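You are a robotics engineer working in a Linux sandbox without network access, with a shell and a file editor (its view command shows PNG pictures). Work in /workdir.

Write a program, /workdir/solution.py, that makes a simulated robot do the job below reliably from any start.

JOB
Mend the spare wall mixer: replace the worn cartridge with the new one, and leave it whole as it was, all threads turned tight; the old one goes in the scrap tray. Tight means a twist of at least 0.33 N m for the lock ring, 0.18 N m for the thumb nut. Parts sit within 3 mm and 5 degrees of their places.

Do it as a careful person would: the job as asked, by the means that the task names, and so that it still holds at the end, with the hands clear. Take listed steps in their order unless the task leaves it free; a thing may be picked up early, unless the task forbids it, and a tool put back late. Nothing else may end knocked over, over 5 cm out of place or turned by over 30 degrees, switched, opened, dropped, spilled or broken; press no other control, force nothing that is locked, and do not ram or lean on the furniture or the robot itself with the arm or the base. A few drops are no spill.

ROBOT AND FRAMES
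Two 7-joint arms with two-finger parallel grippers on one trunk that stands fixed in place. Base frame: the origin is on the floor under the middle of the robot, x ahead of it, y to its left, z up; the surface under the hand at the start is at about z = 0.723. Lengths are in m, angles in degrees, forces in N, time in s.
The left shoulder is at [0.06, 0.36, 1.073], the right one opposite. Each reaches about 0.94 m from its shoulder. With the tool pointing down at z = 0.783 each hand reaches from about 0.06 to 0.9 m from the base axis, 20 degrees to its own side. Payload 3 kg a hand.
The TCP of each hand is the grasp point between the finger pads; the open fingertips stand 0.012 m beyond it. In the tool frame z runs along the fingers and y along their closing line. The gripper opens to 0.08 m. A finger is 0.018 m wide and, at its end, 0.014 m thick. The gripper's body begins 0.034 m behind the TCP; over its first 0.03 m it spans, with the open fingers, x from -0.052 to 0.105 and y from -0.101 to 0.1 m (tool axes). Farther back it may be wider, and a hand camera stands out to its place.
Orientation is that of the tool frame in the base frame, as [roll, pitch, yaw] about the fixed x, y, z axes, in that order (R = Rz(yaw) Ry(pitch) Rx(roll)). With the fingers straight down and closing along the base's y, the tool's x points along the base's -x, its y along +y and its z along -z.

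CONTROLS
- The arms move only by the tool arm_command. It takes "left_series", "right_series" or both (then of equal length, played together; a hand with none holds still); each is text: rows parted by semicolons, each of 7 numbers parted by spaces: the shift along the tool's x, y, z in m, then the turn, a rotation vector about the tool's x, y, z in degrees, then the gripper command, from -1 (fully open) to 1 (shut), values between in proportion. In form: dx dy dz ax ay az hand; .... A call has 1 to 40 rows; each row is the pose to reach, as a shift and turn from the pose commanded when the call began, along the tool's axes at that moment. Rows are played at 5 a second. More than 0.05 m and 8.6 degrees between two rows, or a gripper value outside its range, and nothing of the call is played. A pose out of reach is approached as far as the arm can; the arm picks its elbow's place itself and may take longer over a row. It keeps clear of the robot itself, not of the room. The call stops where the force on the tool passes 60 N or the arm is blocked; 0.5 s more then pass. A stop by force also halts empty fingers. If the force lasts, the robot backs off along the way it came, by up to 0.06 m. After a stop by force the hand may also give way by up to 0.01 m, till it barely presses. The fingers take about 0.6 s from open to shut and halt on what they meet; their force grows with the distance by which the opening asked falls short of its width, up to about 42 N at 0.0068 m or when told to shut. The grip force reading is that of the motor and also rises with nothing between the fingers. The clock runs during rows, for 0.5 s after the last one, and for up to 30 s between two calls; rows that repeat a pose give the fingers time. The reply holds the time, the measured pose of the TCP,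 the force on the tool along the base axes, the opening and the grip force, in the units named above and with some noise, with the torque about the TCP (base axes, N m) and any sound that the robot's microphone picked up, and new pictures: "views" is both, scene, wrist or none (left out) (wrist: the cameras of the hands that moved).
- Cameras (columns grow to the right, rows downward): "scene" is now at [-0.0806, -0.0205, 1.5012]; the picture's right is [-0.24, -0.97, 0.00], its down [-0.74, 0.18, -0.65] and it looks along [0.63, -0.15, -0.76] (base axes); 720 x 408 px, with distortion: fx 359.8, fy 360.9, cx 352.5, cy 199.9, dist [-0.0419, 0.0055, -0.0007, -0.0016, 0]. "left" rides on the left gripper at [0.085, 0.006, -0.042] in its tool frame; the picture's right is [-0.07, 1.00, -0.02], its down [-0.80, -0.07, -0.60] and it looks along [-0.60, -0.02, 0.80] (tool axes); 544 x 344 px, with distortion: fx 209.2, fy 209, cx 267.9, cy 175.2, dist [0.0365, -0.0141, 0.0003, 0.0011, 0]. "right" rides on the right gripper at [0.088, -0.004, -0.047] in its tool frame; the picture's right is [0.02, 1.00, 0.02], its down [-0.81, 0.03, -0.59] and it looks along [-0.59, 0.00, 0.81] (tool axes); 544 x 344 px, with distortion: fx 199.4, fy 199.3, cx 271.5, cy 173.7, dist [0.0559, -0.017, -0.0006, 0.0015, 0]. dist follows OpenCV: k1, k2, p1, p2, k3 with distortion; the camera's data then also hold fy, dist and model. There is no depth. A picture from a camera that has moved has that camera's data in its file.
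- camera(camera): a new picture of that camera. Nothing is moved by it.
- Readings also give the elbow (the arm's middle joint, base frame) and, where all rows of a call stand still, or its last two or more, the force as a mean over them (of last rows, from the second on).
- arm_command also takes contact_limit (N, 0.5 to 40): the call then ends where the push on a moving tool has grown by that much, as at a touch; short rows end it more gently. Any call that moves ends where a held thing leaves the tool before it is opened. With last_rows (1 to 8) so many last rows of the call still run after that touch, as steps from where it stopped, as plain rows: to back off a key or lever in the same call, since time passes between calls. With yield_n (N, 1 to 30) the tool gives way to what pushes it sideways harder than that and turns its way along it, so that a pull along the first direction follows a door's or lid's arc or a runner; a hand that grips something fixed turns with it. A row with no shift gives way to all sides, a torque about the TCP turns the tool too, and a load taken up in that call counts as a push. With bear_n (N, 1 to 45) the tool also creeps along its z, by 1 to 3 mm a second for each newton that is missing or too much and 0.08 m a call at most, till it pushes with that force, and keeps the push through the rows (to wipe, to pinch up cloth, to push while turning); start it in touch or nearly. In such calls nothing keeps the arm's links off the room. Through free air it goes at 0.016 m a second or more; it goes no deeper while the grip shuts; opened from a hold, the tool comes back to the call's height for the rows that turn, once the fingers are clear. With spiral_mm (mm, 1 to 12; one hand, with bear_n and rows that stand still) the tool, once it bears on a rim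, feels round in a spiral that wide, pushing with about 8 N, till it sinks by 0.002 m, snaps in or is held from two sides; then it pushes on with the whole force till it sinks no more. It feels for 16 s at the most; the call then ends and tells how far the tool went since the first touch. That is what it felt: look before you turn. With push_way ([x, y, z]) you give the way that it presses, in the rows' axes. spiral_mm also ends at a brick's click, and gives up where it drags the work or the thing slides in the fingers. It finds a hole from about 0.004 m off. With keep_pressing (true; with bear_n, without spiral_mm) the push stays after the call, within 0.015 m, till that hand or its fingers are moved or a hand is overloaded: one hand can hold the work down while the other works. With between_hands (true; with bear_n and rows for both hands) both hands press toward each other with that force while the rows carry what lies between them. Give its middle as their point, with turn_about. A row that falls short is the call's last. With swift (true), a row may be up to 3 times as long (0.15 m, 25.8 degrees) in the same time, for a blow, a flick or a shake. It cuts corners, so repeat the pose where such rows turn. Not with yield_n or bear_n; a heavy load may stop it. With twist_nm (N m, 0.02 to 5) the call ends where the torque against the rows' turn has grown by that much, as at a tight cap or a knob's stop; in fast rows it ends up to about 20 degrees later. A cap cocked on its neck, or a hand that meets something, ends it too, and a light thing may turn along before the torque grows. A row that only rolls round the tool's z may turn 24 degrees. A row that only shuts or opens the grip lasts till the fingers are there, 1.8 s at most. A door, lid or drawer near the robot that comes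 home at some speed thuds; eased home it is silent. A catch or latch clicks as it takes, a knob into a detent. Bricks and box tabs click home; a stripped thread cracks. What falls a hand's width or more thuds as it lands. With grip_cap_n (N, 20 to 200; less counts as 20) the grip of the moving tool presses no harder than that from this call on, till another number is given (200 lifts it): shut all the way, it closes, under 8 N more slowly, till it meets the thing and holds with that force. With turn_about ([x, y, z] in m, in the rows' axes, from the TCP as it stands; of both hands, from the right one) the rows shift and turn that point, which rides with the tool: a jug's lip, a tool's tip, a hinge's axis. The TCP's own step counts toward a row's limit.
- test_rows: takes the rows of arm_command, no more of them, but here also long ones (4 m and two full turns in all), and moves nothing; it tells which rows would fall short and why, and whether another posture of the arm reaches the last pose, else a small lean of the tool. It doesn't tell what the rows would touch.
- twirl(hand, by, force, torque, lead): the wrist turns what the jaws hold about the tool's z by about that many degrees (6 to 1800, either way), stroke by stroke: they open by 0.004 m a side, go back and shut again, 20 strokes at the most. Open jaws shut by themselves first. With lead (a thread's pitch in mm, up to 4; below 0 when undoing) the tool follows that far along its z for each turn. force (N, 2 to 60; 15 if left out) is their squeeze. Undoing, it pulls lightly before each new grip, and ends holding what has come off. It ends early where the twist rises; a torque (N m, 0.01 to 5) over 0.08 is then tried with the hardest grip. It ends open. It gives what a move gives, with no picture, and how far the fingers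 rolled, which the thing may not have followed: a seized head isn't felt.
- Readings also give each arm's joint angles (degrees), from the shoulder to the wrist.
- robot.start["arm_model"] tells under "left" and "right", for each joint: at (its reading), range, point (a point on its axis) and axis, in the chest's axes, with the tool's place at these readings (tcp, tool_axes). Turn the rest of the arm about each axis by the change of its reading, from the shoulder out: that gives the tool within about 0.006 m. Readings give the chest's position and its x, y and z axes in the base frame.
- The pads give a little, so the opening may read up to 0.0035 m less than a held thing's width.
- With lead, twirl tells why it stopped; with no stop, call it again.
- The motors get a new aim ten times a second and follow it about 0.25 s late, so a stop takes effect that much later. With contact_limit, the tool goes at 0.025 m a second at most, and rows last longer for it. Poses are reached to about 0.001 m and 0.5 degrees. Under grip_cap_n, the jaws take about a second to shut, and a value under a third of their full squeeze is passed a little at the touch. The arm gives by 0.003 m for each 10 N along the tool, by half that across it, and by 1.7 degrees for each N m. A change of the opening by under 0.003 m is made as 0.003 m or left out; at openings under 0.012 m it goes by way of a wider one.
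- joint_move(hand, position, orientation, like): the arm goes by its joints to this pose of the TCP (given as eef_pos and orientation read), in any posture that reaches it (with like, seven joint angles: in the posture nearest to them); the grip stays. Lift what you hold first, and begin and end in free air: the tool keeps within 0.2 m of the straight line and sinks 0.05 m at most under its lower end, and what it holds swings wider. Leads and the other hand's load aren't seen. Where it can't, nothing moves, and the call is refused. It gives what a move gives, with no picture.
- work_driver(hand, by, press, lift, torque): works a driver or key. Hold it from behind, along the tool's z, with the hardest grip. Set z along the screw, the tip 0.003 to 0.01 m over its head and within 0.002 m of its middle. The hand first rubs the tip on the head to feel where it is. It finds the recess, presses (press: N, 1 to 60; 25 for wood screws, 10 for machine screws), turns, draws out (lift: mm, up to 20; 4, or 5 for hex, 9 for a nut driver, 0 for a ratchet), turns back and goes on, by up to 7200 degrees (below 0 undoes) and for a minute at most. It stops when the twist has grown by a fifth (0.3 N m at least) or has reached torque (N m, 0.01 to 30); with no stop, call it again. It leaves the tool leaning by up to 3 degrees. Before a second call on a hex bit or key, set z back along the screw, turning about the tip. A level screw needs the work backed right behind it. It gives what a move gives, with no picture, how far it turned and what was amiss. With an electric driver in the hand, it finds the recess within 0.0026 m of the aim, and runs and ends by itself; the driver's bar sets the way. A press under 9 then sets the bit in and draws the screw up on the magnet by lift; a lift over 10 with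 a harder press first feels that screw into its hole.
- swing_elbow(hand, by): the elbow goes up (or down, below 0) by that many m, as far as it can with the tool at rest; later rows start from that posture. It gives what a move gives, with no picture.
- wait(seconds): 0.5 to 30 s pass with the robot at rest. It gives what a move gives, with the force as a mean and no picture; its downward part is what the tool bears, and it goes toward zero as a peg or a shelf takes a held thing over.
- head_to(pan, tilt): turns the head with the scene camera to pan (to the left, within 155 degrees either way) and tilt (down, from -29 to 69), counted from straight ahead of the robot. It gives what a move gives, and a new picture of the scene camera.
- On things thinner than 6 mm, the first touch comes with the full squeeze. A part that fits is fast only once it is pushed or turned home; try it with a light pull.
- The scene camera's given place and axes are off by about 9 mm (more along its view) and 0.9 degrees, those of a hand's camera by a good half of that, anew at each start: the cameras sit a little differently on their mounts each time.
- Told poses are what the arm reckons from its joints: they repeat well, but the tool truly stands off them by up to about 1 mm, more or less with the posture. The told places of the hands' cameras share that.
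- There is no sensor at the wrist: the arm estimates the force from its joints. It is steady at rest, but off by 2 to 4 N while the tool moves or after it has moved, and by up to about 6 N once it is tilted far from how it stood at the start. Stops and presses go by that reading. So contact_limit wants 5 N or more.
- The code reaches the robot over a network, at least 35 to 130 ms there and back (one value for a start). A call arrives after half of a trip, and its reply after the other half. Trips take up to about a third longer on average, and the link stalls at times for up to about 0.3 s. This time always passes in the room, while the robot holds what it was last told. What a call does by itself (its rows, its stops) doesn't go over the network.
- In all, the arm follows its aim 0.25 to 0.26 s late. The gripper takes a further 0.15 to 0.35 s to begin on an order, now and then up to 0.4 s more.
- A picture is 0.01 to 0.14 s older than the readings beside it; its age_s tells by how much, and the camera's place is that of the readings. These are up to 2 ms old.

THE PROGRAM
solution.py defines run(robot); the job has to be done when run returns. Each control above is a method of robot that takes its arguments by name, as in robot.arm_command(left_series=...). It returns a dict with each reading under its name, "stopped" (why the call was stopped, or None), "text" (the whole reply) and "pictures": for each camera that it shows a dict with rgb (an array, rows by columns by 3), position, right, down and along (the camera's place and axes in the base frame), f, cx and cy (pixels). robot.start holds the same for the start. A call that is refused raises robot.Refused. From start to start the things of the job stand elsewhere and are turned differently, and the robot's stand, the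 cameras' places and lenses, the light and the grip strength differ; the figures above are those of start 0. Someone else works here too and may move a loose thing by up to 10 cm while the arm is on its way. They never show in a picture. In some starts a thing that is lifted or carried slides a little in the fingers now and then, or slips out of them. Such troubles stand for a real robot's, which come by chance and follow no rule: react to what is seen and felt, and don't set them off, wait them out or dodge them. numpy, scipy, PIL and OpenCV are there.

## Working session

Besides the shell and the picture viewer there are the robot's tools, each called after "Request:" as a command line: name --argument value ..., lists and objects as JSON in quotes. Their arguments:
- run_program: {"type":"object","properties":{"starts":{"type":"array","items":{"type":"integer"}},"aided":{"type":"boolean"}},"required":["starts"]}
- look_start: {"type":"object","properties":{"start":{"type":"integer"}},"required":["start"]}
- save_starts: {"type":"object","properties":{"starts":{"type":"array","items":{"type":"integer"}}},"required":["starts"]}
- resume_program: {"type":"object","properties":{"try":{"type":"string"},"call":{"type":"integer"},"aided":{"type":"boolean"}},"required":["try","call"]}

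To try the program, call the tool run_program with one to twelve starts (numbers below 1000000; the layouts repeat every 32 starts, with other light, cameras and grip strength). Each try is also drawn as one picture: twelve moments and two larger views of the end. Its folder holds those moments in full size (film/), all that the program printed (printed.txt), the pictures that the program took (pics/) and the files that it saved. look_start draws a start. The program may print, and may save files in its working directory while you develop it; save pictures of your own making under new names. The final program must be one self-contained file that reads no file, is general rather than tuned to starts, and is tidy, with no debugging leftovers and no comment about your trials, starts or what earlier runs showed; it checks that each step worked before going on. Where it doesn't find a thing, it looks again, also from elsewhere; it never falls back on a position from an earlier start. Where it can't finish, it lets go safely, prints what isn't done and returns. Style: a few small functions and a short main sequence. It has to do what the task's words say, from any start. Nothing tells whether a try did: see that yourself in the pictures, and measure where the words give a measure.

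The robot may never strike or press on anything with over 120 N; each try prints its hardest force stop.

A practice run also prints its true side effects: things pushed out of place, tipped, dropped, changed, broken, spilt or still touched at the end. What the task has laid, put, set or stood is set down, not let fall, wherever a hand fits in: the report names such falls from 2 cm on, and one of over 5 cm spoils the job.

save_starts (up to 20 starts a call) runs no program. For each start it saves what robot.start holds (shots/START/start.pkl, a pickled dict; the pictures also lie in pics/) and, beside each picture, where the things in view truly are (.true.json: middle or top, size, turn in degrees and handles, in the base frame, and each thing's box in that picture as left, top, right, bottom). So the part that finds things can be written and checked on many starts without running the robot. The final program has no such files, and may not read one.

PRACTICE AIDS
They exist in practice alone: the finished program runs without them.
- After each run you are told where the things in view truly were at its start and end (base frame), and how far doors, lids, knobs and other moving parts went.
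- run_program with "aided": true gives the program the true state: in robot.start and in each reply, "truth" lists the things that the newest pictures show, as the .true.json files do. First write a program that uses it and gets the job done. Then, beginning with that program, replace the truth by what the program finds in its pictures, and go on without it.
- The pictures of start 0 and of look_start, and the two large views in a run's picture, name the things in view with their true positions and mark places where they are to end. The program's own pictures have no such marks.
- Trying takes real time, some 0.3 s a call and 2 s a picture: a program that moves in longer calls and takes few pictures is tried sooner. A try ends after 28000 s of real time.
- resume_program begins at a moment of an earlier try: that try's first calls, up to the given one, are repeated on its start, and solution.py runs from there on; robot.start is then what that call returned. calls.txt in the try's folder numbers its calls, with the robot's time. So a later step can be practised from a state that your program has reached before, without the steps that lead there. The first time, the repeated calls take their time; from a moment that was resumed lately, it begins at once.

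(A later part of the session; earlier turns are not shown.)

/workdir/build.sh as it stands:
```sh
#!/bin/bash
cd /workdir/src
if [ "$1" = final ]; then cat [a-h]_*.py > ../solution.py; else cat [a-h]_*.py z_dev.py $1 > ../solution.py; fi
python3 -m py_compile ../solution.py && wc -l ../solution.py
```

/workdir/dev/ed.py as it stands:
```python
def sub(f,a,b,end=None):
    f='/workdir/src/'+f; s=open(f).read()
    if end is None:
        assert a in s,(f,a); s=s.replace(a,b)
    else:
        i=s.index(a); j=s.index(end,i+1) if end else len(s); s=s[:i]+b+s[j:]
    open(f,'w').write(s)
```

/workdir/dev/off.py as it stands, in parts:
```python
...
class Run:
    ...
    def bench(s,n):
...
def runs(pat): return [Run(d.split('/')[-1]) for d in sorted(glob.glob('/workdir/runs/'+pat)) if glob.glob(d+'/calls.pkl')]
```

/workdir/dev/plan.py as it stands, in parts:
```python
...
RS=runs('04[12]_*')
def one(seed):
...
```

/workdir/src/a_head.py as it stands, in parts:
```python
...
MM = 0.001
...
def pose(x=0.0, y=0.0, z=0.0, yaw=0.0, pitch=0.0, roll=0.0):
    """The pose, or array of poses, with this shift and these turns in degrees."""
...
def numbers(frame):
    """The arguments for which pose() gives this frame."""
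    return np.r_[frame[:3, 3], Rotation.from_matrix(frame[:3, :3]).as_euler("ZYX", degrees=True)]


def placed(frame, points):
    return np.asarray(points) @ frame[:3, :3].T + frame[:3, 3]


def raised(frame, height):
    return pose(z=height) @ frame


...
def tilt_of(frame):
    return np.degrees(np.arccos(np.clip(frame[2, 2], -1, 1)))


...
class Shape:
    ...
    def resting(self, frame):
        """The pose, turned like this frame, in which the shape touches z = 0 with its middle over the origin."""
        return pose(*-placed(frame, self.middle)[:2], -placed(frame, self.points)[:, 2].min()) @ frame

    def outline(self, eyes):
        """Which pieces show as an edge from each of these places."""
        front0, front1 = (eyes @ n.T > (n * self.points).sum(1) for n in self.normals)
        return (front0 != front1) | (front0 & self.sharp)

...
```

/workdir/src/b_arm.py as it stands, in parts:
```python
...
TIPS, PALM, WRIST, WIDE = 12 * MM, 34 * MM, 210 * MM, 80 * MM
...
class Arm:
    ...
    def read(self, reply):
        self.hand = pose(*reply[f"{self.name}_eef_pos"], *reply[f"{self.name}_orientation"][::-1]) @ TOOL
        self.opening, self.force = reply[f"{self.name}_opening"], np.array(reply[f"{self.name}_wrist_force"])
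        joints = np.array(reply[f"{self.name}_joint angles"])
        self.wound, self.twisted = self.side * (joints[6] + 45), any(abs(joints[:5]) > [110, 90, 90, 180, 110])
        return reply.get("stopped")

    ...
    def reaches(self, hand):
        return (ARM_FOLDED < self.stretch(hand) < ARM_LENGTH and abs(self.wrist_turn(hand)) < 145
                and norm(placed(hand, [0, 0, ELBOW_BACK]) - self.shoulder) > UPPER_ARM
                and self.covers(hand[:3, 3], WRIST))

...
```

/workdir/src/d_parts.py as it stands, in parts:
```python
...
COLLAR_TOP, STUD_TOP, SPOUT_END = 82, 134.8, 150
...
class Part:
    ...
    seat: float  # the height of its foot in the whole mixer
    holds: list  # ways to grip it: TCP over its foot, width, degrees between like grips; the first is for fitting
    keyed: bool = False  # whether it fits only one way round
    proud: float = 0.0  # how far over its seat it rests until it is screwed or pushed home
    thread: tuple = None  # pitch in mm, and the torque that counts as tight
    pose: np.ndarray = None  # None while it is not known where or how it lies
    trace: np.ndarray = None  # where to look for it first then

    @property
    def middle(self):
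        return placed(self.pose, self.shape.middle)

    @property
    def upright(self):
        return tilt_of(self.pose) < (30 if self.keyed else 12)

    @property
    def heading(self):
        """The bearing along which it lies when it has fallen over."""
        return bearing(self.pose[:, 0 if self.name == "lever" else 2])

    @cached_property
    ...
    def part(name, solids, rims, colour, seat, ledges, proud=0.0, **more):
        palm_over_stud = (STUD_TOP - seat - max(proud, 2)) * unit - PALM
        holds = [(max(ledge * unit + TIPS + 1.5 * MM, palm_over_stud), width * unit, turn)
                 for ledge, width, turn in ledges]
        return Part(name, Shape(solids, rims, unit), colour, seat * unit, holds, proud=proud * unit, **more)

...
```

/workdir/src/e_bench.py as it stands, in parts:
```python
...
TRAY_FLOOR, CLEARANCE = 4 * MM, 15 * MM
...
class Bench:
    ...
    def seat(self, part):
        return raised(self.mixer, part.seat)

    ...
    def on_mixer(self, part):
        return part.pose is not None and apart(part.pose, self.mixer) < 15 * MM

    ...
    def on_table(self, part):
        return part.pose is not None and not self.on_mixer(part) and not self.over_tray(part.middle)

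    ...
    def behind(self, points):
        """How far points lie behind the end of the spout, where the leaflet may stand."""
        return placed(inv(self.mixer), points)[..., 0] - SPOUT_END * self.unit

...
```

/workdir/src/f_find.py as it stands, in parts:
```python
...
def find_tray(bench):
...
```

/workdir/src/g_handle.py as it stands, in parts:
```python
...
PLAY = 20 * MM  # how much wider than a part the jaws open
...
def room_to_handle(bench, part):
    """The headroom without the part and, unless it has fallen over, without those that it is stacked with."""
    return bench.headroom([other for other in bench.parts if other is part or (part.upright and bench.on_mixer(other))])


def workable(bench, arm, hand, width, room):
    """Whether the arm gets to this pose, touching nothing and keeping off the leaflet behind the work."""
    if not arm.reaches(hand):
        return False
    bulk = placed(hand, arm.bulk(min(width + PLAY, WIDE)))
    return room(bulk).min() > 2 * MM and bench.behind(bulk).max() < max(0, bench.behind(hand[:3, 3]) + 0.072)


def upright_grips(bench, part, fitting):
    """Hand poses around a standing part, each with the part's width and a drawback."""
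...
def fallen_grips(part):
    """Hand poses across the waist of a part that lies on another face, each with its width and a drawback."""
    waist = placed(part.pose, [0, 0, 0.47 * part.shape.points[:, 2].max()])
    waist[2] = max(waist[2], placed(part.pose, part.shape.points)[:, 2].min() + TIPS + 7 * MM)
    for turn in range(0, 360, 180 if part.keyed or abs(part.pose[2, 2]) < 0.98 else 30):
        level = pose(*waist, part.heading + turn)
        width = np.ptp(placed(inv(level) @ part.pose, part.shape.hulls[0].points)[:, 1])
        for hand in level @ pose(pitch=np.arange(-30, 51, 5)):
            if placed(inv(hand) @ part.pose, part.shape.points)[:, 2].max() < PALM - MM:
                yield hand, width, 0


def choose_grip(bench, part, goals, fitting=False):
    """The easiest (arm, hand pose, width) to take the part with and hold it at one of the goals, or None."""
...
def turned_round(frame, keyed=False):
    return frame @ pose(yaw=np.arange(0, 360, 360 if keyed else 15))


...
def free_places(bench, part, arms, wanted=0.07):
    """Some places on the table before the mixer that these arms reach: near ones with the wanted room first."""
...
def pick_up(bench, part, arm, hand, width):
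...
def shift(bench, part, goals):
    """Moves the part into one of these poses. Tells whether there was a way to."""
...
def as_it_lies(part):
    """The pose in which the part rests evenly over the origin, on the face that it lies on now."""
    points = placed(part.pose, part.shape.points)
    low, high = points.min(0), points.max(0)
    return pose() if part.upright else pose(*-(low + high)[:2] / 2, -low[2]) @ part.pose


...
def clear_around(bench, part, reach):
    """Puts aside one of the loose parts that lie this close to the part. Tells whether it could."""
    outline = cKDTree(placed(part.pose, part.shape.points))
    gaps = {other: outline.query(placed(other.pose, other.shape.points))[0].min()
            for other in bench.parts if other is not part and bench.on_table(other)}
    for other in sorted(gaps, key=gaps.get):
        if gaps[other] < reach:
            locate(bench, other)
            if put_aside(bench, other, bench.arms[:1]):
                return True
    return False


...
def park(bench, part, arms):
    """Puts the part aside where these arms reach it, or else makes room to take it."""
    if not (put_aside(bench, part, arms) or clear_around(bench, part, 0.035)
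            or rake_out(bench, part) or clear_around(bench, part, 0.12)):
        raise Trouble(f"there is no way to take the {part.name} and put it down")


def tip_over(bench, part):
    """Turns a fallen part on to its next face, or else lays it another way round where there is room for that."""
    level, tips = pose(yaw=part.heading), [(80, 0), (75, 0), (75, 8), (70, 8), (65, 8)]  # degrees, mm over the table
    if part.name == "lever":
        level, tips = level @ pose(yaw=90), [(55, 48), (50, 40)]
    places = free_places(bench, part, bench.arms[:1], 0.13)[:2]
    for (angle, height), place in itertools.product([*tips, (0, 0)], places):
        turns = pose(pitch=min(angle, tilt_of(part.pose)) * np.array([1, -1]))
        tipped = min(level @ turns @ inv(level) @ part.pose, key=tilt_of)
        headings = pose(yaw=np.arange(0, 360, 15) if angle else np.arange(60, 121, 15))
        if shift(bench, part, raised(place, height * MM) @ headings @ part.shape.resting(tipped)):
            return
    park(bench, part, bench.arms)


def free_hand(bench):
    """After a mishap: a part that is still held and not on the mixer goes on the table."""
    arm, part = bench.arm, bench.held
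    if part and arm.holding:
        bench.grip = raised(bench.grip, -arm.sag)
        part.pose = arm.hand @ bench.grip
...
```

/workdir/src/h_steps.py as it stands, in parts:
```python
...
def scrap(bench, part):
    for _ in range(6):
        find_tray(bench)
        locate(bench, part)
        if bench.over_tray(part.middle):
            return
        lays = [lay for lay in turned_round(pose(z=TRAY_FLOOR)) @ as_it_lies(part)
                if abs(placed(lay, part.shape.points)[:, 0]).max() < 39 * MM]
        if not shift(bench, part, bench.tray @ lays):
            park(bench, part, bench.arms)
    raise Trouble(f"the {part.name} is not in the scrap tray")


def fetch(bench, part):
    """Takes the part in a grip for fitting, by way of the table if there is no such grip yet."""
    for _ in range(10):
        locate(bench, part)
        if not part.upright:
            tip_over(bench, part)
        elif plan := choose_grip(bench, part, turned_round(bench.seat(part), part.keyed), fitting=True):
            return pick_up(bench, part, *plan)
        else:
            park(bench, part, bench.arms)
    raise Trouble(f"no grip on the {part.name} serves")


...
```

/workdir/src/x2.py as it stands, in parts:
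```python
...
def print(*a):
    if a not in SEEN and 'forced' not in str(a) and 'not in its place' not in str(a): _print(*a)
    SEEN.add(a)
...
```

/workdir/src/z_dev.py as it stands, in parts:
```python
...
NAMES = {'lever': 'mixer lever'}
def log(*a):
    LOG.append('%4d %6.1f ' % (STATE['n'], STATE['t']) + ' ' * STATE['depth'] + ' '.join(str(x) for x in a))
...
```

View /workdir/runs/064_start328/film.png

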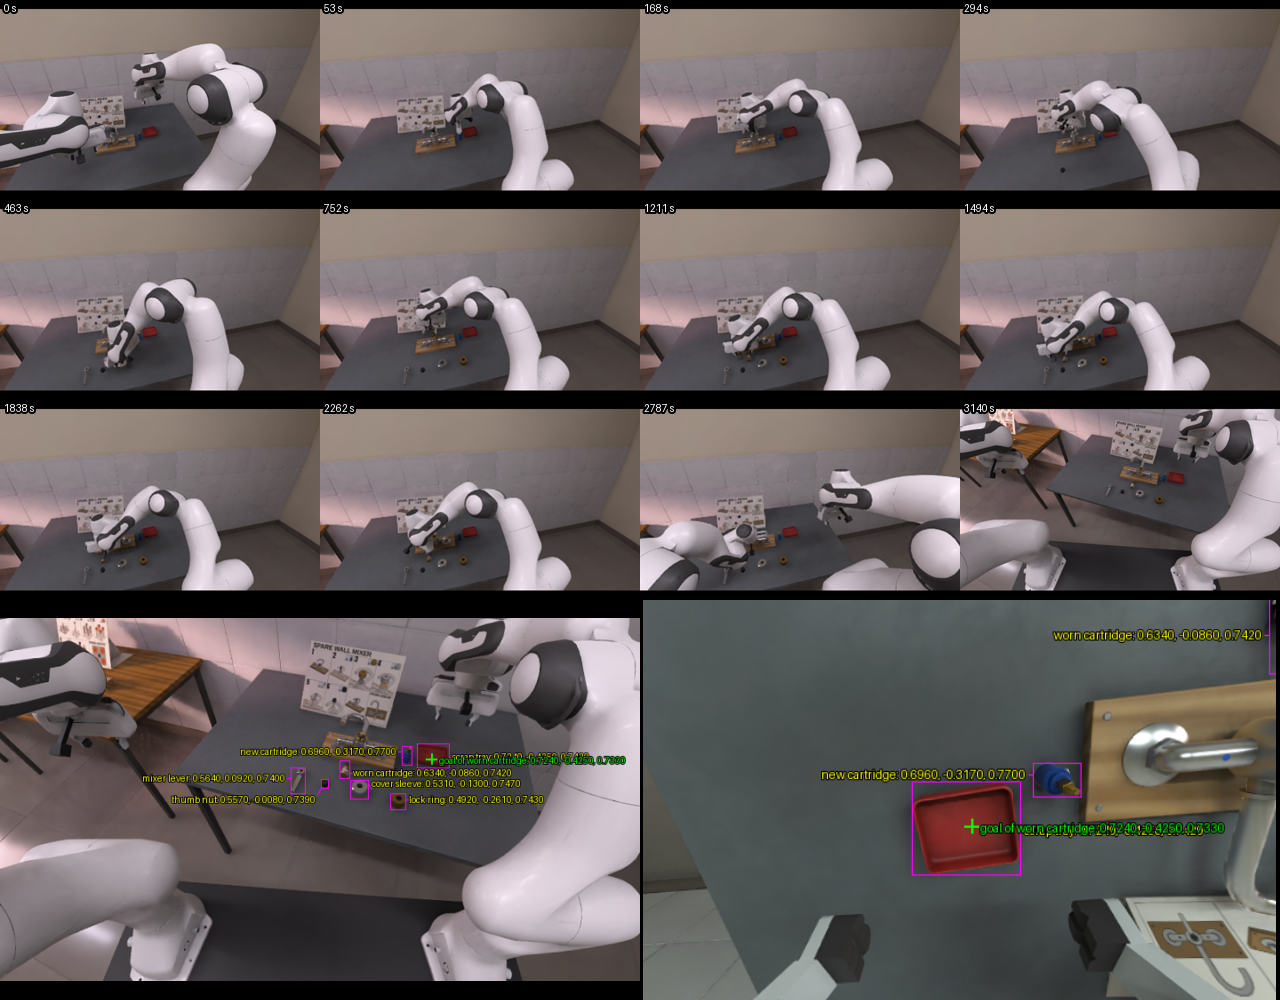

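```bash
cd /workdir && cat dev/off.py; cat dev/plan.py; diff <(sed -n '/^def fallen_grips/,/^def choose/p' dev/final_v3.py) <(sed -n '/^def fallen_grips/,/^def choose/p' src/g_handle.py)
```

```text
import glob,pickle,time,sys
from tools import load,montage,picmap
exec(''.join(open(f).read() for f in sorted(glob.glob('/workdir/src/[a-h]_*.py'))))
_src=open('/workdir/src/z_dev.py').read(); exec(_src[_src.index('def draw'):_src.index('def true_of')])
np.set_printoptions(precision=2,suppress=True,linewidth=200)
class FakeRobot:
    start=pickle.load(open('/workdir/shots/0/start.pkl','rb'))
class Run:
    def __init__(s,name):
        s.dir=glob.glob('/workdir/runs/'+name)[0]; s.name=s.dir.split('/')[-1]
        s.calls={c[0]:c for c in pickle.load(open(s.dir+'/calls.pkl','rb'))}; s.pics=picmap(s.dir)
    def view(s,n,mount='logged'):
        c=s.calls[n]; b=c[4]; cam=c[2].get('camera','scene')
        if cam=='scene': return View(load(s.pics[n]))
        arm=Arm(FakeRobot,cam)
        v=View(dict(load(s.pics[n]),n=n),b['mount'] if isinstance(mount,str) else mount,[placed(b['hand'],f) for f in arm.fingers(b['opening'])]); v.hand=b['hand']
        return v
    def bench(s,n):
        c=s.calls[n]; b=c[4]; B=Bench(FakeRobot); B.mixer,B.unit,B.tray,B.grip=b['mixer'],b['unit'],b['tray'],b['grip']
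        B.arm=B.arms[c[2].get('camera')=='right' or 'right_series' in c[2]]; B.arm.mount=b['mount']; B.arm.hand=b['hand']; B.arm.opening=b['opening']
        B.parts=make_parts(B.unit)
        for p in B.parts:
            p.pose=b['poses'].get(p.name)
            if p.name==b['held']: B.held=p
        B.arms.sort(key=lambda arm: norm(B.mixer[:3,3]-arm.shoulder))
        return B
    def truth(s,n=10**9):
        T={}
        for k,c in s.calls.items():
            if k<=n:
                for t in c[3].get('truth') or []: T[t['name'].replace('mixer ','')]=dict(t,n=k)
        return T
def runs(pat): return [Run(d.split('/')[-1]) for d in sorted(glob.glob('/workdir/runs/'+pat)) if glob.glob(d+'/calls.pkl')]
exec(open('off.py').read())
import re,collections,multiprocessing as mp
def settle_pose(B,part,T):
    best=max(((R[0][2,:3]@T[2,:3]) if part.name=='lever' else -abs(tilt_of(R[0])-tilt_of(T)),k) for k,R in enumerate(part.rests))[1]
    R=part.rests[best][0]; ax=0 if (part.name=='lever' or abs(R[2,2])>.9) else 2
    return pose(*B.floor(placed(T,part.shape.middle)),bearing(T[:,ax])-bearing(R[:,ax]))@R
ACT=[]
def locate(b,p): pass
def pick_up(b,p,arm,hand,w):
    b.arm=arm; arm.opening=w; b.held=p; b.grip=inv(hand)@p.pose; ACT.append('%s%d'%(p.name[0],tilt_of(hand)))
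def set_down(b,goal):
    b.held.pose=settle_pose(b,b.held,goal); b.held=None
def rake_out(bench, part):
    room = bench.headroom([part])
    for hands, arm in itertools.product(sweeps(bench, part), bench.arms):
        if not bench.on_mixer(part) and all(workable(bench, arm, hand, -PLAY, room) for hand in hands):
            part.pose=settle_pose(bench,part,pose(*(hands[-1]-hands[0])[:3,3]*.9)@part.pose); ACT.append('rake'); return True
    return False
RS=runs('04[12]_*')
def one(seed):
    rng=np.random.default_rng(seed); R=RS[seed%len(RS)]; ACT.clear()
    name=['new cartridge','lock ring','cover sleeve','lever','thumb nut'][seed%5]
    n=int([l for l in open(R.dir+'/log.txt') if l.strip().endswith('fit '+name)][0].split()[0])
    B=R.bench(n+1); part=[p for p in B.parts if p.name==name][0]
    if any(p.pose is None for p in B.parts): return None
    room=B.headroom([part],3*MM)
    while True:
        rests=part.rests[rng.integers(1,len(part.rests))]
        T=B.mixer@pose(rng.uniform(-.3,.03),rng.uniform(-.33,.33),0,rng.uniform(0,360))@rests[0]
        if T[0,3]>.38 and room(placed(T,part.shape.points)*[1,1,0]+[0,0,B.mixer[2,3]]).min()>-MM: break
    part.pose=T
    try: fetch(B,part); ok='ok'
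    except Trouble as e: ok=str(e)
    return seed,name,ok,len(ACT),' '.join(ACT),(numbers(inv(B.mixer)@T)*[1e3,1e3,1e3,1,1,1]).round(),(numbers(inv(B.mixer)@part.pose)*[1e3,1e3,1e3,1,1,1]).round()
if __name__=='__main__':
    with mp.Pool() as P: out=[o for o in P.map(one,range(int(sys.argv[1])),1) if o]
    for name in set(o[1] for o in out):
        g=[o for o in out if o[1]==name]; print(name,len(g),'failed',sum(o[2]!='ok' for o in g),'steps %.1f'%np.mean([o[3] for o in g if o[2]=='ok']))
    for o in [o for o in out if o[2]!='ok'][:14]: print(o[0],o[1],o[2][:12],*o[4:])
5c5
<     for turn in range(0, 360, 180 if part.keyed or abs(part.pose[2, 2]) < 0.7 else 30):
---
>     for turn in range(0, 360, 180 if part.keyed or abs(part.pose[2, 2]) < 0.98 else 30):
```

```bash
cd /workdir/dev && cat > t.py <<'E'
exec(open('off.py').read())
R=Run('064_start328')
for n in (189,304):
    B=R.bench(n); part=B.parts[4]
    print('tray',numbers(inv(B.mixer)@B.tray)*[1e3,1e3,1e3,1,1,1],'spout',SPOUT_END*B.unit, 'part',numbers(inv(B.mixer)@part.pose)*[1e3,1e3,1e3,1,1,1])
    lays=[lay for lay in turned_round(pose(z=TRAY_FLOOR)) @ as_it_lies(part) if abs(placed(lay, part.shape.points)[:, 0]).max() < 39 * MM]
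    print(len(lays))
    goals=B.tray@lays
    room=room_to_handle(B,part)
    arm=B.arms[0]
    for hand,w,_ in fallen_grips(part):
        ok=workable(B,arm,hand,w,room)
        if not ok: continue
        print('grip',numbers(inv(B.mixer)@hand)*[1e3,1e3,1e3,1,1,1],ok)
        s=''
        for end in goals@inv(part.pose)@hand:
            bulk=placed(end,arm.bulk(min(w+PLAY,WIDE)))
            s+=' | %d %d r%.0f b%.0f'%(numbers(inv(B.mixer)@end)[3],arm.reaches(end),room(bulk).min()*1e3,1e3*(B.behind(bulk).max()-max(0,B.behind(end[:3,3])+.072)))
        print('   ',s)
    print(len(free_places(B,part,B.arms)),len(free_places(B,part,B.arms[:1])))
E
python3 t.py | cut -c1-330
```

```text
tray [  65.17 -279.93    0.      4.04    0.      0.  ] spout 0.169507233 part [-108.98  -41.41   13.22   67.26   90.      0.  ]
14
0 4
tray [  65.15 -280.22    0.      4.04    0.      0.  ] spout 0.169507233 part [-141.4    39.97   13.57    0.2    90.      0.  ]
12
grip [-102.89   40.1    18.85    0.2    -5.      0.  ] True
     | 49 1 r-21 b8 | 64 1 r-16 b12 | 79 1 r-17 b8 | 94 1 r-18 b10 | 109 1 r-18 b33 | 124 1 r-18 b47 | -130 0 r-29 b43 | -115 0 r-31 b32 | -100 0 r-32 b11 | -85 1 r-34 b-4 | -70 1 r-34 b3 | -55 1 r-34 b3
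grip [-102.89   40.1    18.85    0.2     0.      0.  ] True
     | 49 1 r-25 b10 | 64 1 r-17 b13 | 79 1 r-17 b9 | 94 1 r-17 b9 | 109 1 r-17 b30 | 124 1 r-17 b42 | -130 0 r-25 b37 | -115 0 r-25 b28 | -100 0 r-25 b9 | -85 1 r-25 b-4 | -70 1 r-25 b4 | -55 1 r-25 b5
grip [-102.89   40.1    18.85    0.2     5.     -0.  ] True
     | 49 1 r-29 b16 | 64 1 r-30 b18 | 79 1 r-18 b11 | 94 1 r-18 b9 | 109 1 r-17 b29 | 124 1 r-16 b40 | -130 0 r-21 b35 | -115 0 r-20 b26 | -100 0 r-18 b9 | -85 1 r-18 b-3 | -70 1 r-17 b7 | -55 1 r-16 b10
grip [-102.89   40.1    18.85    0.2    10.     -0.  ] True
     | 49 1 r-31 b22 | 64 1 r-34 b21 | 79 1 r-18 b12 | 94 1 r-18 b9 | 109 1 r-17 b28 | 124 1 r-15 b38 | -130 0 r-18 b32 | -115 0 r-18 b24 | -100 0 r-18 b8 | -85 1 r-18 b-3 | -70 1 r-17 b10 | -55 1 r-15 b15
0 4<sys>:0: UserWarning: Gimbal lock detected. Setting third angle to zero since it is not possible to uniquely determine all angles.
```

```bash
cd /workdir/dev && python3 - <<'E'
s=open('plan.py').read()
s=s.replace("RS=runs('04[12]_*')","def find_tray(b): pass\nRS=runs('04[12]_*')+runs('05[6-9]_*')+runs('062_*')\nRS=[R for R in RS if 'fit thumb nut' in open(R.dir+'/log.txt').read()]\nNAMES=sys.argv[2].split(',') if len(sys.argv)>2 else ['new cartridge','lock ring','cover sleeve','lever','thumb nut','worn cartridge']")
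s=s.replace("R=RS[seed%len(RS)]","R=RS[rng.integers(len(RS))]")
s=s.replace("name=['new cartridge','lock ring','cover sleeve','lever','thumb nut'][seed%5]","name=NAMES[seed%len(NAMES)]")
s=s.replace("endswith('fit '+name)","endswith(('scrap ' if 'worn' in name else 'fit ')+name)")
s=s.replace("try: fetch(B,part)","try: (scrap if 'worn' in name else fetch)(B,part)")
s=s.replace("return seed,name,ok","return (seed,R.name),name,ok")
open('plan.py','w').write(s)
E
nproc; time python3 plan.py 240 "worn cartridge" 2>&1 | grep -v Warn | cut -c1-220
```

```text
2
  return list(map(*args))
  return list(map(*args))
worn cartridge 240 failed 3 steps 1.6
(50, '059_start318') worn cartridge the worn car rake rake rake rake w9 w20 [-115.  -82.   13.   96.   90.    0.] [ -13. -265.   17.  -16.   90.    0.]
(180, '041_start235') worn cartridge the worn car rake rake rake n0 l0 w20 [-84.  19.  13.  75.  90.   0.] [ -76. -273.   17.   41.   90.    0.]
(231, '041_start136') worn cartridge the worn car c0 w0 w0 w0 w0 w0 [-105.  -36.   14. -133.   90.    0.] [-161.  -14.   14. -177.   90.    0.]
real	0m44.864s
user	1m16.119s
sys	0m1.572s
```

```bash
cd /workdir/dev && cat > e.py <<'E'
from ed import sub
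sub('h_steps.py','''    for _ in range(6):
        find_tray(bench)''','''    for _ in range(10):
        find_tray(bench)''')
sub('h_steps.py','''        if not shift(bench, part, bench.tray @ lays):
            park(bench, part, bench.arms)
''','''        if not shift(bench, part, bench.tray @ lays):
            lay_anew(bench, part)
''')
sub('h_steps.py','''        if not part.upright:
            tip_over(bench, part)
        elif plan := choose_grip(bench, part, turned_round(bench.seat(part), part.keyed), fitting=True):
            return pick_up(bench, part, *plan)
        else:
            park(bench, part, bench.arms)
''','''        seats = turned_round(bench.seat(part), part.keyed)
        if part.upright and (plan := choose_grip(bench, part, seats, fitting=True)):
            return pick_up(bench, part, *plan)
        lay_anew(bench, part)
''')
sub('g_handle.py','''        if shift(bench, part, raised(place, height * MM) @ headings @ part.shape.resting(tipped)):
            return
    park(bench, part, bench.arms)
''','''        if shift(bench, part, raised(place, height * MM) @ headings @ part.shape.resting(tipped)):
            return True
    return False


def lay_anew(bench, part):
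    """Brings a part that no grip serves for a step nearer to standing upright in the open."""
    if part.upright or not tip_over(bench, part):
        park(bench, part, bench.arms if free_places(bench, part, bench.arms) else bench.arms[:1])
''')
sub('g_handle.py','''    """Turns a fallen part on to its next face, or else lays it another way round where there is room for that."""''','''    """Turns a fallen part on to its next face, or else lays it another way round. Tells whether it could."""''')
E
python3 e.py; time python3 plan.py 240 "worn cartridge" 2>&1 | grep -v Warn | cut -c1-220; time python3 plan.py 360 2>&1 | grep -v Warn | cut -c1-220
```

```text
  return list(map(*args))
  return list(map(*args))
worn cartridge 240 failed 0 steps 1.6
  return list(map(*args))
  return list(map(*args))
thumb nut 60 failed 5 steps 3.2
cover sleeve 60 failed 0 steps 2.9
worn cartridge 60 failed 2 steps 1.8
lock ring 60 failed 0 steps 2.9
lever 60 failed 0 steps 2.5
new cartridge 60 failed 1 steps 2.6
(52, '062_start224') thumb nut there is no   [-111.   13.   17. -178.    0. -180.] [-111.   13.   17. -178.    0. -180.]
(118, '042_start120') thumb nut there is no   [   9. -147.   17. -102.    0. -180.] [   9. -147.   17. -102.    0. -180.]
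(232, '059_start197') thumb nut there is no   [-80.  34.  19. -83.   0. 180.] [-80.  34.  19. -83.   0. 180.]
(244, '062_start225') thumb nut there is no   [-147.  -98.   13. -124.   90.    0.] [-147.  -98.   13. -124.   90.    0.]
(245, '062_start225') worn cartridge the worn car c0 rake rake rake rake rake rake rake rake rake [-151.   11.   14.  -53.   90.    0.] [-151.  -34.   14.  -53.   90.    0.]
(298, '042_start125') thumb nut there is no   [-94. -29.  17. 155.   0. 180.] [-94. -29.  17. 155.   0. 180.]
(341, '062_start221') worn cartridge the worn car rake rake rake rake rake rake rake rake rake rake [-151.   -9.   12.  -29.   90.    0.] [-174.   -3.   12.  -29.   90.    0.]
(348, '041_start97') new cartridge no grip on t c0 rake c0 c0 c0 c0 c0 c0 c0 c0 [ -78.  -52.   14. -132.   90.    0.] [-100.  -91.   14. -132.   90.    0.]
real	1m14.789s
user	2m14.690s
sys	0m1.273s

real	3m29.141s
user	6m41.150s
sys	0m1.511s
```

```bash
cd /workdir/dev && cat > t.py <<'E'
import sys; sys.argv=['x','0']
__name__='x'
exec(open('plan.py').read())
import warnings; warnings.simplefilter('ignore')
def wrap(name):
    f=globals()[name]
    def g(*a,**k):
        r=f(*a,**k); 
        if name=='free_places': print('   places',[tuple((numbers(inv(a[0].mixer)@p)[:2]*1e3).round().tolist()) for p in r])
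        elif name=='choose_grip':
            b,p=a[:2]; room=room_to_handle(b,p)
            n=[round(tilt_of(h)) for h,w,_ in (upright_grips(b,p,False) if p.upright else fallen_grips(p)) for arm in b.arms if workable(b,arm,h,w,room)]
            print('    grip',p.name,bool(r),'pickable',len(n),sorted(set(n)))
        else: print(name,r)
        return r
    globals()[name]=g
for n in 'free_places choose_grip tip_over rake_out clear_around'.split(): wrap(n)
_f=fetch
def fetch(B,part):
    print('unit',B.unit,'mixer',numbers(B.mixer),[(p.name,(numbers(inv(B.mixer)@p.pose)[:2]*1e3).round()) for p in B.parts if not B.on_mixer(p)]); return _f(B,part)
for s in (52,244,298): print(one(s))
E
python3 t.py 2>&1 | uniq -c | cut -c1-250
```

```text
      1 unit 0.001010393542348857 mixer [ 0.65  0.05  0.72 -5.87  0.    0.  ] [('thumb nut', array([-111.,   13.])), ('worn cartridge', array([  -1., -349.]))]
      1    places [(-60.0, 280.0), (-20.0, 300.0), (-140.0, 300.0), (-240.0, 280.0)]
     12     grip thumb nut False pickable 0 []
      1 tip_over False
      2    places [(-200.0, 80.0), (-220.0, 60.0), (-240.0, 60.0), (-240.0, 160.0)]
      8     grip thumb nut False pickable 0 []
      1 clear_around False
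      1 rake_out False
      1 clear_around False
      1 ((52, '062_start224'), 'thumb nut', 'there is no way to take the thumb nut and put it down', 0, '', array([-111.,   13.,   17., -178.,    0., -180.]), array([-111.,   13.,   17., -178.,    0., -180.]))
      1 unit 0.0011247059203546123 mixer [  0.71   0.02   0.73 -11.8    0.     0.  ] [('thumb nut', array([-147.,  -98.])), ('worn cartridge', array([ -88., -185.]))]
      1    places [(-240.0, 180.0), (-100.0, 300.0), (-240.0, 240.0), (-120.0, 280.0)]
     12     grip thumb nut False pickable 0 []
      1 tip_over False
      2    places [(-200.0, 80.0), (-220.0, 120.0), (-220.0, -20.0), (-240.0, -60.0)]
      8     grip thumb nut False pickable 0 []
      1 clear_around False
      1 rake_out False
      1 clear_around False
      1 ((244, '062_start225'), 'thumb nut', 'there is no way to take the thumb nut and put it down', 0, '', array([-147.,  -98.,   13., -124.,   90.,    0.]), array([-147.,  -98.,   13., -124.,   90.,    0.]))
      1 unit 0.001010140780826724 mixer [ 0.71  0.1   0.73 -3.82  0.    0.  ] [('thumb nut', array([-94., -29.])), ('worn cartridge', array([  12., -346.]))]
      1    places [(-60.0, 280.0), (-20.0, 300.0), (-140.0, 300.0), (-240.0, 280.0)]
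     12     grip thumb nut False pickable 0 []
      1 tip_over False
      2    places [(-200.0, 80.0), (-220.0, 0.0), (-220.0, -40.0), (-200.0, -120.0)]
      8     grip thumb nut False pickable 0 []
      1 clear_around False
      1 rake_out False
      1 clear_around False
      1 ((298, '042_start125'), 'thumb nut', 'there is no way to take the thumb nut and put it down', 0, '', array([-94., -29.,  17., 155.,   0., 180.]), array([-94., -29.,  17., 155.,   0., 180.]))
```

```bash
cd /workdir/dev && sed -i 's/^for s in (52,244,298)/_s=scrap\ndef scrap(B,part):\n    print("unit",B.unit,"mixer",numbers(B.mixer),"tray",numbers(inv(B.mixer)@B.tray),[(p.name,(numbers(inv(B.mixer)@p.pose)[:2]*1e3).round()) for p in B.parts if not B.on_mixer(p)]); return _s(B,part)\nfor s in (245,341,348)/' t.py; python3 t.py 2>&1 | uniq -c | cut -c1-350 | awk '/unit/{n=0} n++<24'
```

```text
      1 unit 0.0011247059203546123 mixer [  0.71   0.02   0.73 -11.8    0.     0.  ] tray [-0.09 -0.19  0.   46.18  0.    0.  ] [('thumb nut', array([-200.,   80.])), ('lever', array([-60., 241.])), ('cover sleeve', array([-199.,  -41.])), ('lock ring', array([-241.,  180.])), ('worn cartridge', array([-151.,   11.])), ('new cartridge', array([  86
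      1     grip worn cartridge False pickable 0 []
      1    places [(-240.0, -300.0), (-220.0, 300.0), (-240.0, -180.0), (-220.0, -200.0)]
     12     grip worn cartridge False pickable 0 []
      1 tip_over False
      2    places [(-240.0, -220.0), (-240.0, -300.0), (-220.0, -140.0)]
      6     grip worn cartridge False pickable 0 []
      1    places [(-240.0, -60.0), (-240.0, -240.0), (-220.0, -60.0), (-220.0, 280.0)]
      1     grip cover sleeve True pickable 215 [0, 10, 20, 30, 40]
      1 clear_around True
      1     grip worn cartridge False pickable 0 []
      1    places [(-240.0, -300.0), (-220.0, 300.0), (-240.0, -160.0), (-160.0, 140.0)]
     12     grip worn cartridge False pickable 0 []
      1 tip_over False
      2    places [(-240.0, -220.0), (-240.0, -300.0), (-220.0, -200.0)]
      6     grip worn cartridge False pickable 0 []
      1 clear_around False
      1 rake_out True
      1     grip worn cartridge False pickable 0 []
      1    places [(-240.0, -300.0), (-220.0, 300.0), (-240.0, -160.0), (-160.0, 140.0)]
     12     grip worn cartridge False pickable 0 []
      1 tip_over False
      2    places [(-240.0, -220.0), (-240.0, -300.0), (-220.0, -200.0)]
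      6     grip worn cartridge False pickable 0 []
      1 unit 0.0010124210779878763 mixer [ 0.71  0.1   0.73 -3.73  0.    0.  ] tray [ 0.01 -0.34  0.    7.97  0.    0.  ] [('thumb nut', array([-39., 221.])), ('lever', array([-200.,   80.])), ('cover sleeve', array([-180.,  200.])), ('lock ring', array([-239.,  -20.])), ('worn cartridge', array([-151.,   -9.])), ('new cartridge', array([-144.,  -9
      1     grip worn cartridge False pickable 0 []
      1    places [(-240.0, -220.0), (-220.0, -300.0), (-160.0, -260.0), (-160.0, -220.0)]
     12     grip worn cartridge False pickable 0 []
      1 tip_over False
      2    places [(-240.0, -140.0), (-160.0, -220.0), (-180.0, -240.0), (-220.0, -260.0)]
      8     grip worn cartridge False pickable 0 []
      1 clear_around False
      1 rake_out True
      1     grip worn cartridge False pickable 0 []
      1    places [(-240.0, -220.0), (-220.0, -300.0), (-160.0, -260.0), (-160.0, -220.0)]
     12     grip worn cartridge False pickable 0 []
      1 tip_over False
      2    places [(-240.0, -140.0), (-160.0, -220.0), (-180.0, -240.0), (-220.0, -260.0)]
      8     grip worn cartridge False pickable 0 []
      1 clear_around False
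      1 rake_out True
      1     grip worn cartridge False pickable 0 []
      1    places [(-240.0, -220.0), (-220.0, -300.0), (-160.0, -260.0), (-160.0, -220.0)]
     12     grip worn cartridge False pickable 0 []
      1 tip_over False
      2    places [(-240.0, -140.0), (-160.0, -220.0), (-180.0, -240.0), (-220.0, -260.0)]
      8     grip worn cartridge False pickable 0 []
      1 clear_around False
      1 unit 0.001123804702566398 mixer [  0.71   0.02   0.73 -11.79   0.     0.  ] [('thumb nut', array([-200.,   79.])), ('lever', array([-60., 240.])), ('cover sleeve', array([-200.,  -35.])), ('lock ring', array([-240.,  180.])), ('worn cartridge', array([ -88., -185.])), ('new cartridge', array([-78., -52.]))]
      1    places [(-240.0, -300.0), (-220.0, 300.0), (-200.0, 300.0), (-220.0, 260.0)]
     12     grip new cartridge False pickable 0 []
      1 tip_over False
      2    places [(-240.0, -140.0), (-240.0, -300.0), (-220.0, -140.0)]
      6     grip new cartridge False pickable 0 []
      1 clear_around False
      1 rake_out False
      1    places [(-220.0, -40.0), (-220.0, -300.0), (-220.0, 300.0), (-220.0, -120.0)]
      1     grip cover sleeve True pickable 277 [0, 10, 20, 30, 40]
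      1 clear_around True
      1    places [(-240.0, -300.0), (-220.0, 300.0), (-240.0, -180.0), (-160.0, 140.0)]
     12     grip new cartridge False pickable 0 []
      1 tip_over False
      2    places [(-240.0, -220.0), (-180.0, -280.0), (-220.0, -140.0)]
      6     grip new cartridge False pickable 0 []
      1 clear_around False
      1 rake_out True
      1    places [(-240.0, -300.0), (-220.0, 300.0), (-240.0, -180.0), (-160.0, 140.0)]
     12     grip new cartridge False pickable 0 []
      1 tip_over False
      2    places [(-240.0, -220.0), (-180.0, -280.0), (-220.0, -140.0)]
      6     grip new cartridge False pickable 0 []
      1 clear_around False
```

```bash
cd /workdir/dev && cat > e.py <<'E'
from ed import sub
sub('g_handle.py','''    """Puts aside one of the loose parts that lie this close to the part. Tells whether it could."""''','''    """Puts aside a loose part that lies within its own height and this reach of the part. Tells whether it could."""''')
sub('g_handle.py','''    gaps = {other: outline.query(placed(other.pose, other.shape.points))[0].min()
            for other in bench.parts if other is not part and bench.on_table(other)}
''','''    loose = {other: other.points for other in bench.parts if other is not part and bench.on_table(other)}
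    gaps = {other: outline.query(points)[0].min() - np.ptp(points[:, 2]) for other, points in loose.items()}
''')
sub('g_handle.py','clear_around(bench, part, 0.035)','clear_around(bench, part, 0.015)')
sub('g_handle.py','clear_around(bench, part, 0.12)','clear_around(bench, part, 0.1)')
sub('g_handle.py','placed(part.pose, part.shape.points)','part.points')
sub('d_parts.py','''    @property
    def upright(self):''','''    @property
    def points(self):
        return placed(self.pose, self.shape.points)

    @property
    def upright(self):''')
sub('g_handle.py','''    points = part.points
    low, high = points.min(0), points.max(0)
''','''    low, high = part.points.min(0), part.points.max(0)
''')
E
python3 e.py; time python3 plan.py 720 2>&1 | grep -v Warn | cut -c1-220
```

```text
  return list(map(*args))
  return list(map(*args))
lock ring 120 failed 0 steps 2.8
lever 120 failed 1 steps 2.5
new cartridge 120 failed 1 steps 2.6
worn cartridge 120 failed 1 steps 1.7
thumb nut 120 failed 6 steps 3.0
cover sleeve 120 failed 1 steps 2.7
(52, '062_start224') thumb nut there is no   [-111.   13.   17. -178.    0. -180.] [-111.   13.   17. -178.    0. -180.]
(118, '042_start120') thumb nut there is no   [   9. -147.   17. -102.    0. -180.] [   9. -147.   17. -102.    0. -180.]
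(232, '059_start197') thumb nut there is no   [-80.  34.  19. -83.   0. 180.] [-80.  34.  19. -83.   0. 180.]
(244, '062_start225') thumb nut there is no   [-147.  -98.   13. -124.   90.    0.] [-147.  -98.   13. -124.   90.    0.]
(245, '062_start225') worn cartridge the worn car c0 rake rake rake rake rake rake rake rake rake [-151.   11.   14.  -53.   90.    0.] [-151.  -34.   14.  -53.   90.    0.]
(298, '042_start125') thumb nut there is no   [-94. -29.  17. 155.   0. 180.] [-94. -29.  17. 155.   0. 180.]
(348, '041_start97') new cartridge no grip on t c0 rake c0 c0 c0 c0 c0 c0 c0 c0 [ -78.  -52.   14. -132.   90.    0.] [-100.  -91.   14. -132.   90.    0.]
(411, '041_start136') lever no grip on t rake rake rake rake rake rake rake rake rake rake [ -3. 330.  24. -90.  -8. 180.] [-48. 768.  24. -90.  -8. 180.]
(694, '062_start219') thumb nut there is no   [ -88. -116.   20.  -28.    0.  180.] [ -88. -116.   20.  -28.    0.  180.]
(716, '042_start120') cover sleeve there is no  rake [ -22. -181.   32.   46.    0.  180.] [  17. -204.   36.   46.    0.  180.]
real	6m2.130s
user	11m42.236s
sys	0m2.477s
```

```bash
cd /workdir; grep -l "falls short" runs/0[56]*/printed.txt; cat runs/063_start333/printed.txt; for r in $(grep -l "falls short" runs/0[56]*/log.txt); do echo $r; grep -B9 -A3 -m1 "falls short" $r | grep -v fit_outline | sed 's/  */ /g' | cut -c1-200; done | tail -70
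```

```text
runs/052_start155/printed.txt
runs/061_start213/printed.txt
runs/063_start333/printed.txt
Setback: the part slid down in the fingers.
Setback: the left arm falls short.
Setback: the part slipped out of the fingers.
The mixer is mended, and the worn cartridge is in the scrap tray.
runs/052_start155/log.txt
 180 430.9 locate lock ring
 187 443.3 measure -> MEASURED lock ring [-0.4 -0.5 82. -0. 0.9 -0.7] tilt 1 TRUE@187 [-0.4 0.1 82.2] yaw -0 tilt 0 
 187 443.3 park lock ring
 187 443.3 choose_grip -> left [ 0. -0. 119.6 -0. 0. 0. ] w 47.1 
 191 449.3 . arm_command {'contact_limit': 10} z 119.7 open 67.1 F [-0.6, -0.6, -1.4] 
 195 453.5 grasp -> opening 46.2 
 196 455.0 . arm_command {'contact_limit': 10} z 119.5 open 46.2 F [-1.0, -0.7, -0.5] stopped in row 4 (left hand): TOUCH
 198 474.5 . twirl {'hand': 'left', 'force': 40, 'by': -360, 'torque': 0.9} z 124.6 open 17.4 F [0.1, 0.8, -0.1] -41.0 the grip shut on nothing
 201 478.0 !! park the left arm falls short
 201 478.0 !! take_off the left arm falls short
 203 480.6 . arm_command {'contact_limit': 6} z 123.5 open 28.4 F [-0.8, 0.1, -0.3] stopped in row 2 (left hand): TOUCH
 207 486.3 take_off lock ring
```

```bash
cd /workdir; cat runs/061_start213/printed.txt; ls runs/061_start213; python3 - <<'E'
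L=[l.split() for l in open('/workdir/runs/063_start333/calls.txt')]
s=''
for l in L:
    if l[0].isdigit(): s+={'arm_command':'.','camera':'c','twirl':'T','joint_move':'J'}.get(l[3],'?')
for i in range(0,len(s),100): print(i+1,s[i:i+100])
E
```

```text
Setback: the part slipped out of the fingers.
Setback: the left arm falls short.
Setback: the part slipped out of the fingers.
Setback: the part slipped out of the fingers.
Setback: the part slipped out of the fingers.
Setback: the part slipped out of the fingers.
Setback: the part slipped out of the fingers.
pics
printed.txt
solution.py
1 ..c.c.c.c.c.c.c.c.c.c.c.c.c.c.c...c..c.c..c..c.c..........T.....T....T................c..c.c..c..c.c
101 ...................c...c.c....c..c.c........................c..c.c..c..c.c.............T....T.......
201 ........c..c.c..c.c..c.c............................c..J...J.c.c.c.c.c.c.c.c.c.c.c.c.c..c.c..J...J.c
301 ..c.c..c.................c..c.c...c.........c...........c..c.c.c...c..c.c....c..c.c..c..............
401 ....c..c.c.........c..c.c.c...c.....c.c..c................c..c.c..c.......c.........................
501 ......c..c.c...c..c.c..c........c............T...T...T..T...T...T...T.......c..c.c...c..c.c..c......
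601 ..c............c..c.c...c..c.c..c.......c............c..c.c...c..c.c...c.......c..........T...T.T...
701 T...T...T...T.T...T.......c..c.c.c..J...J.c..c.c..J...J...c..c.c.
```

View /workdir/runs/063_start333/film.png

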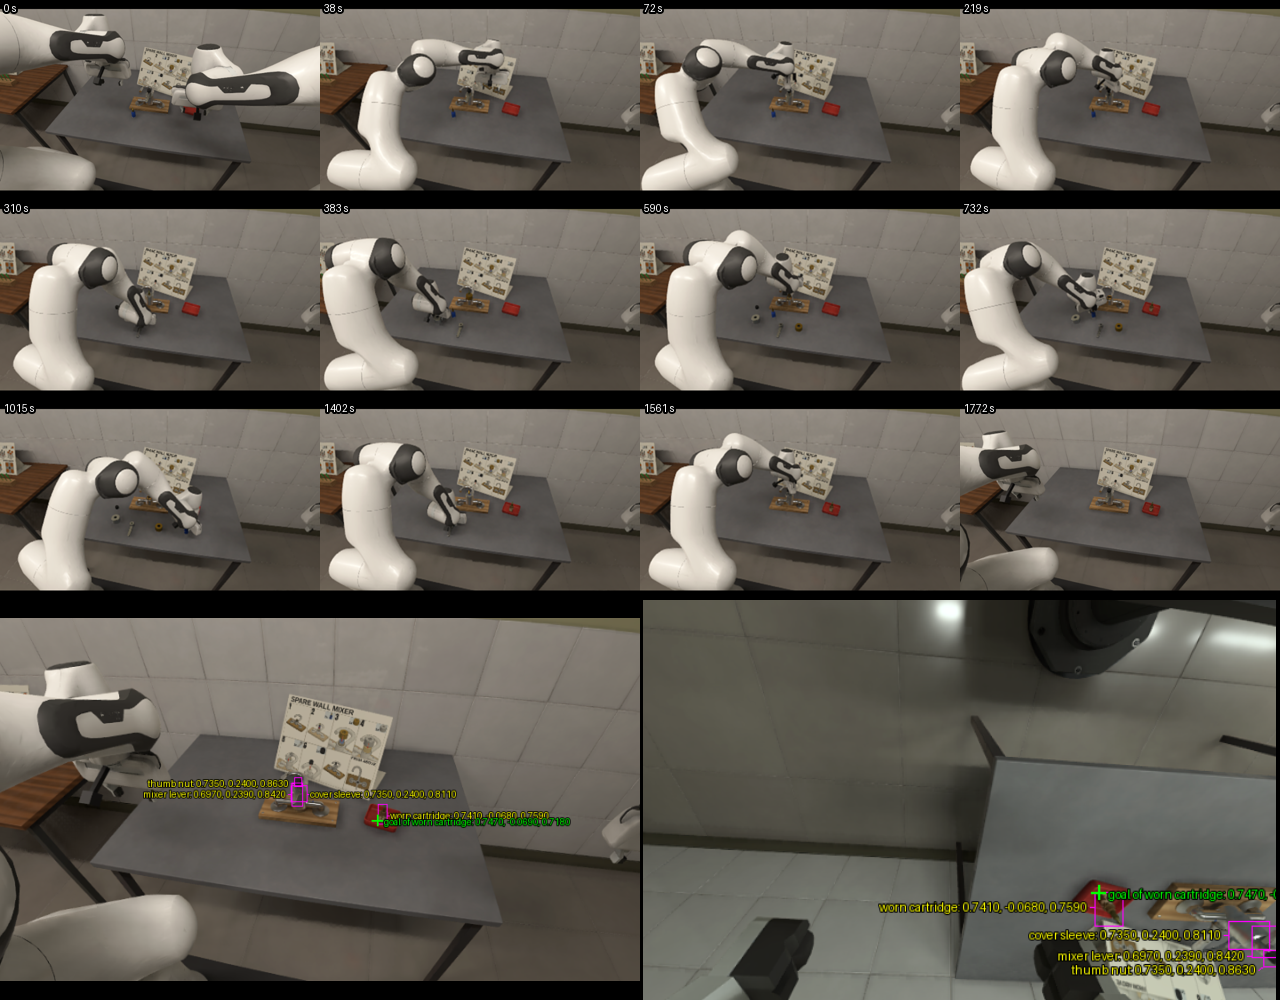

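```bash
cd /workdir; ./build.sh
```

```text
1492 ../solution.py
```

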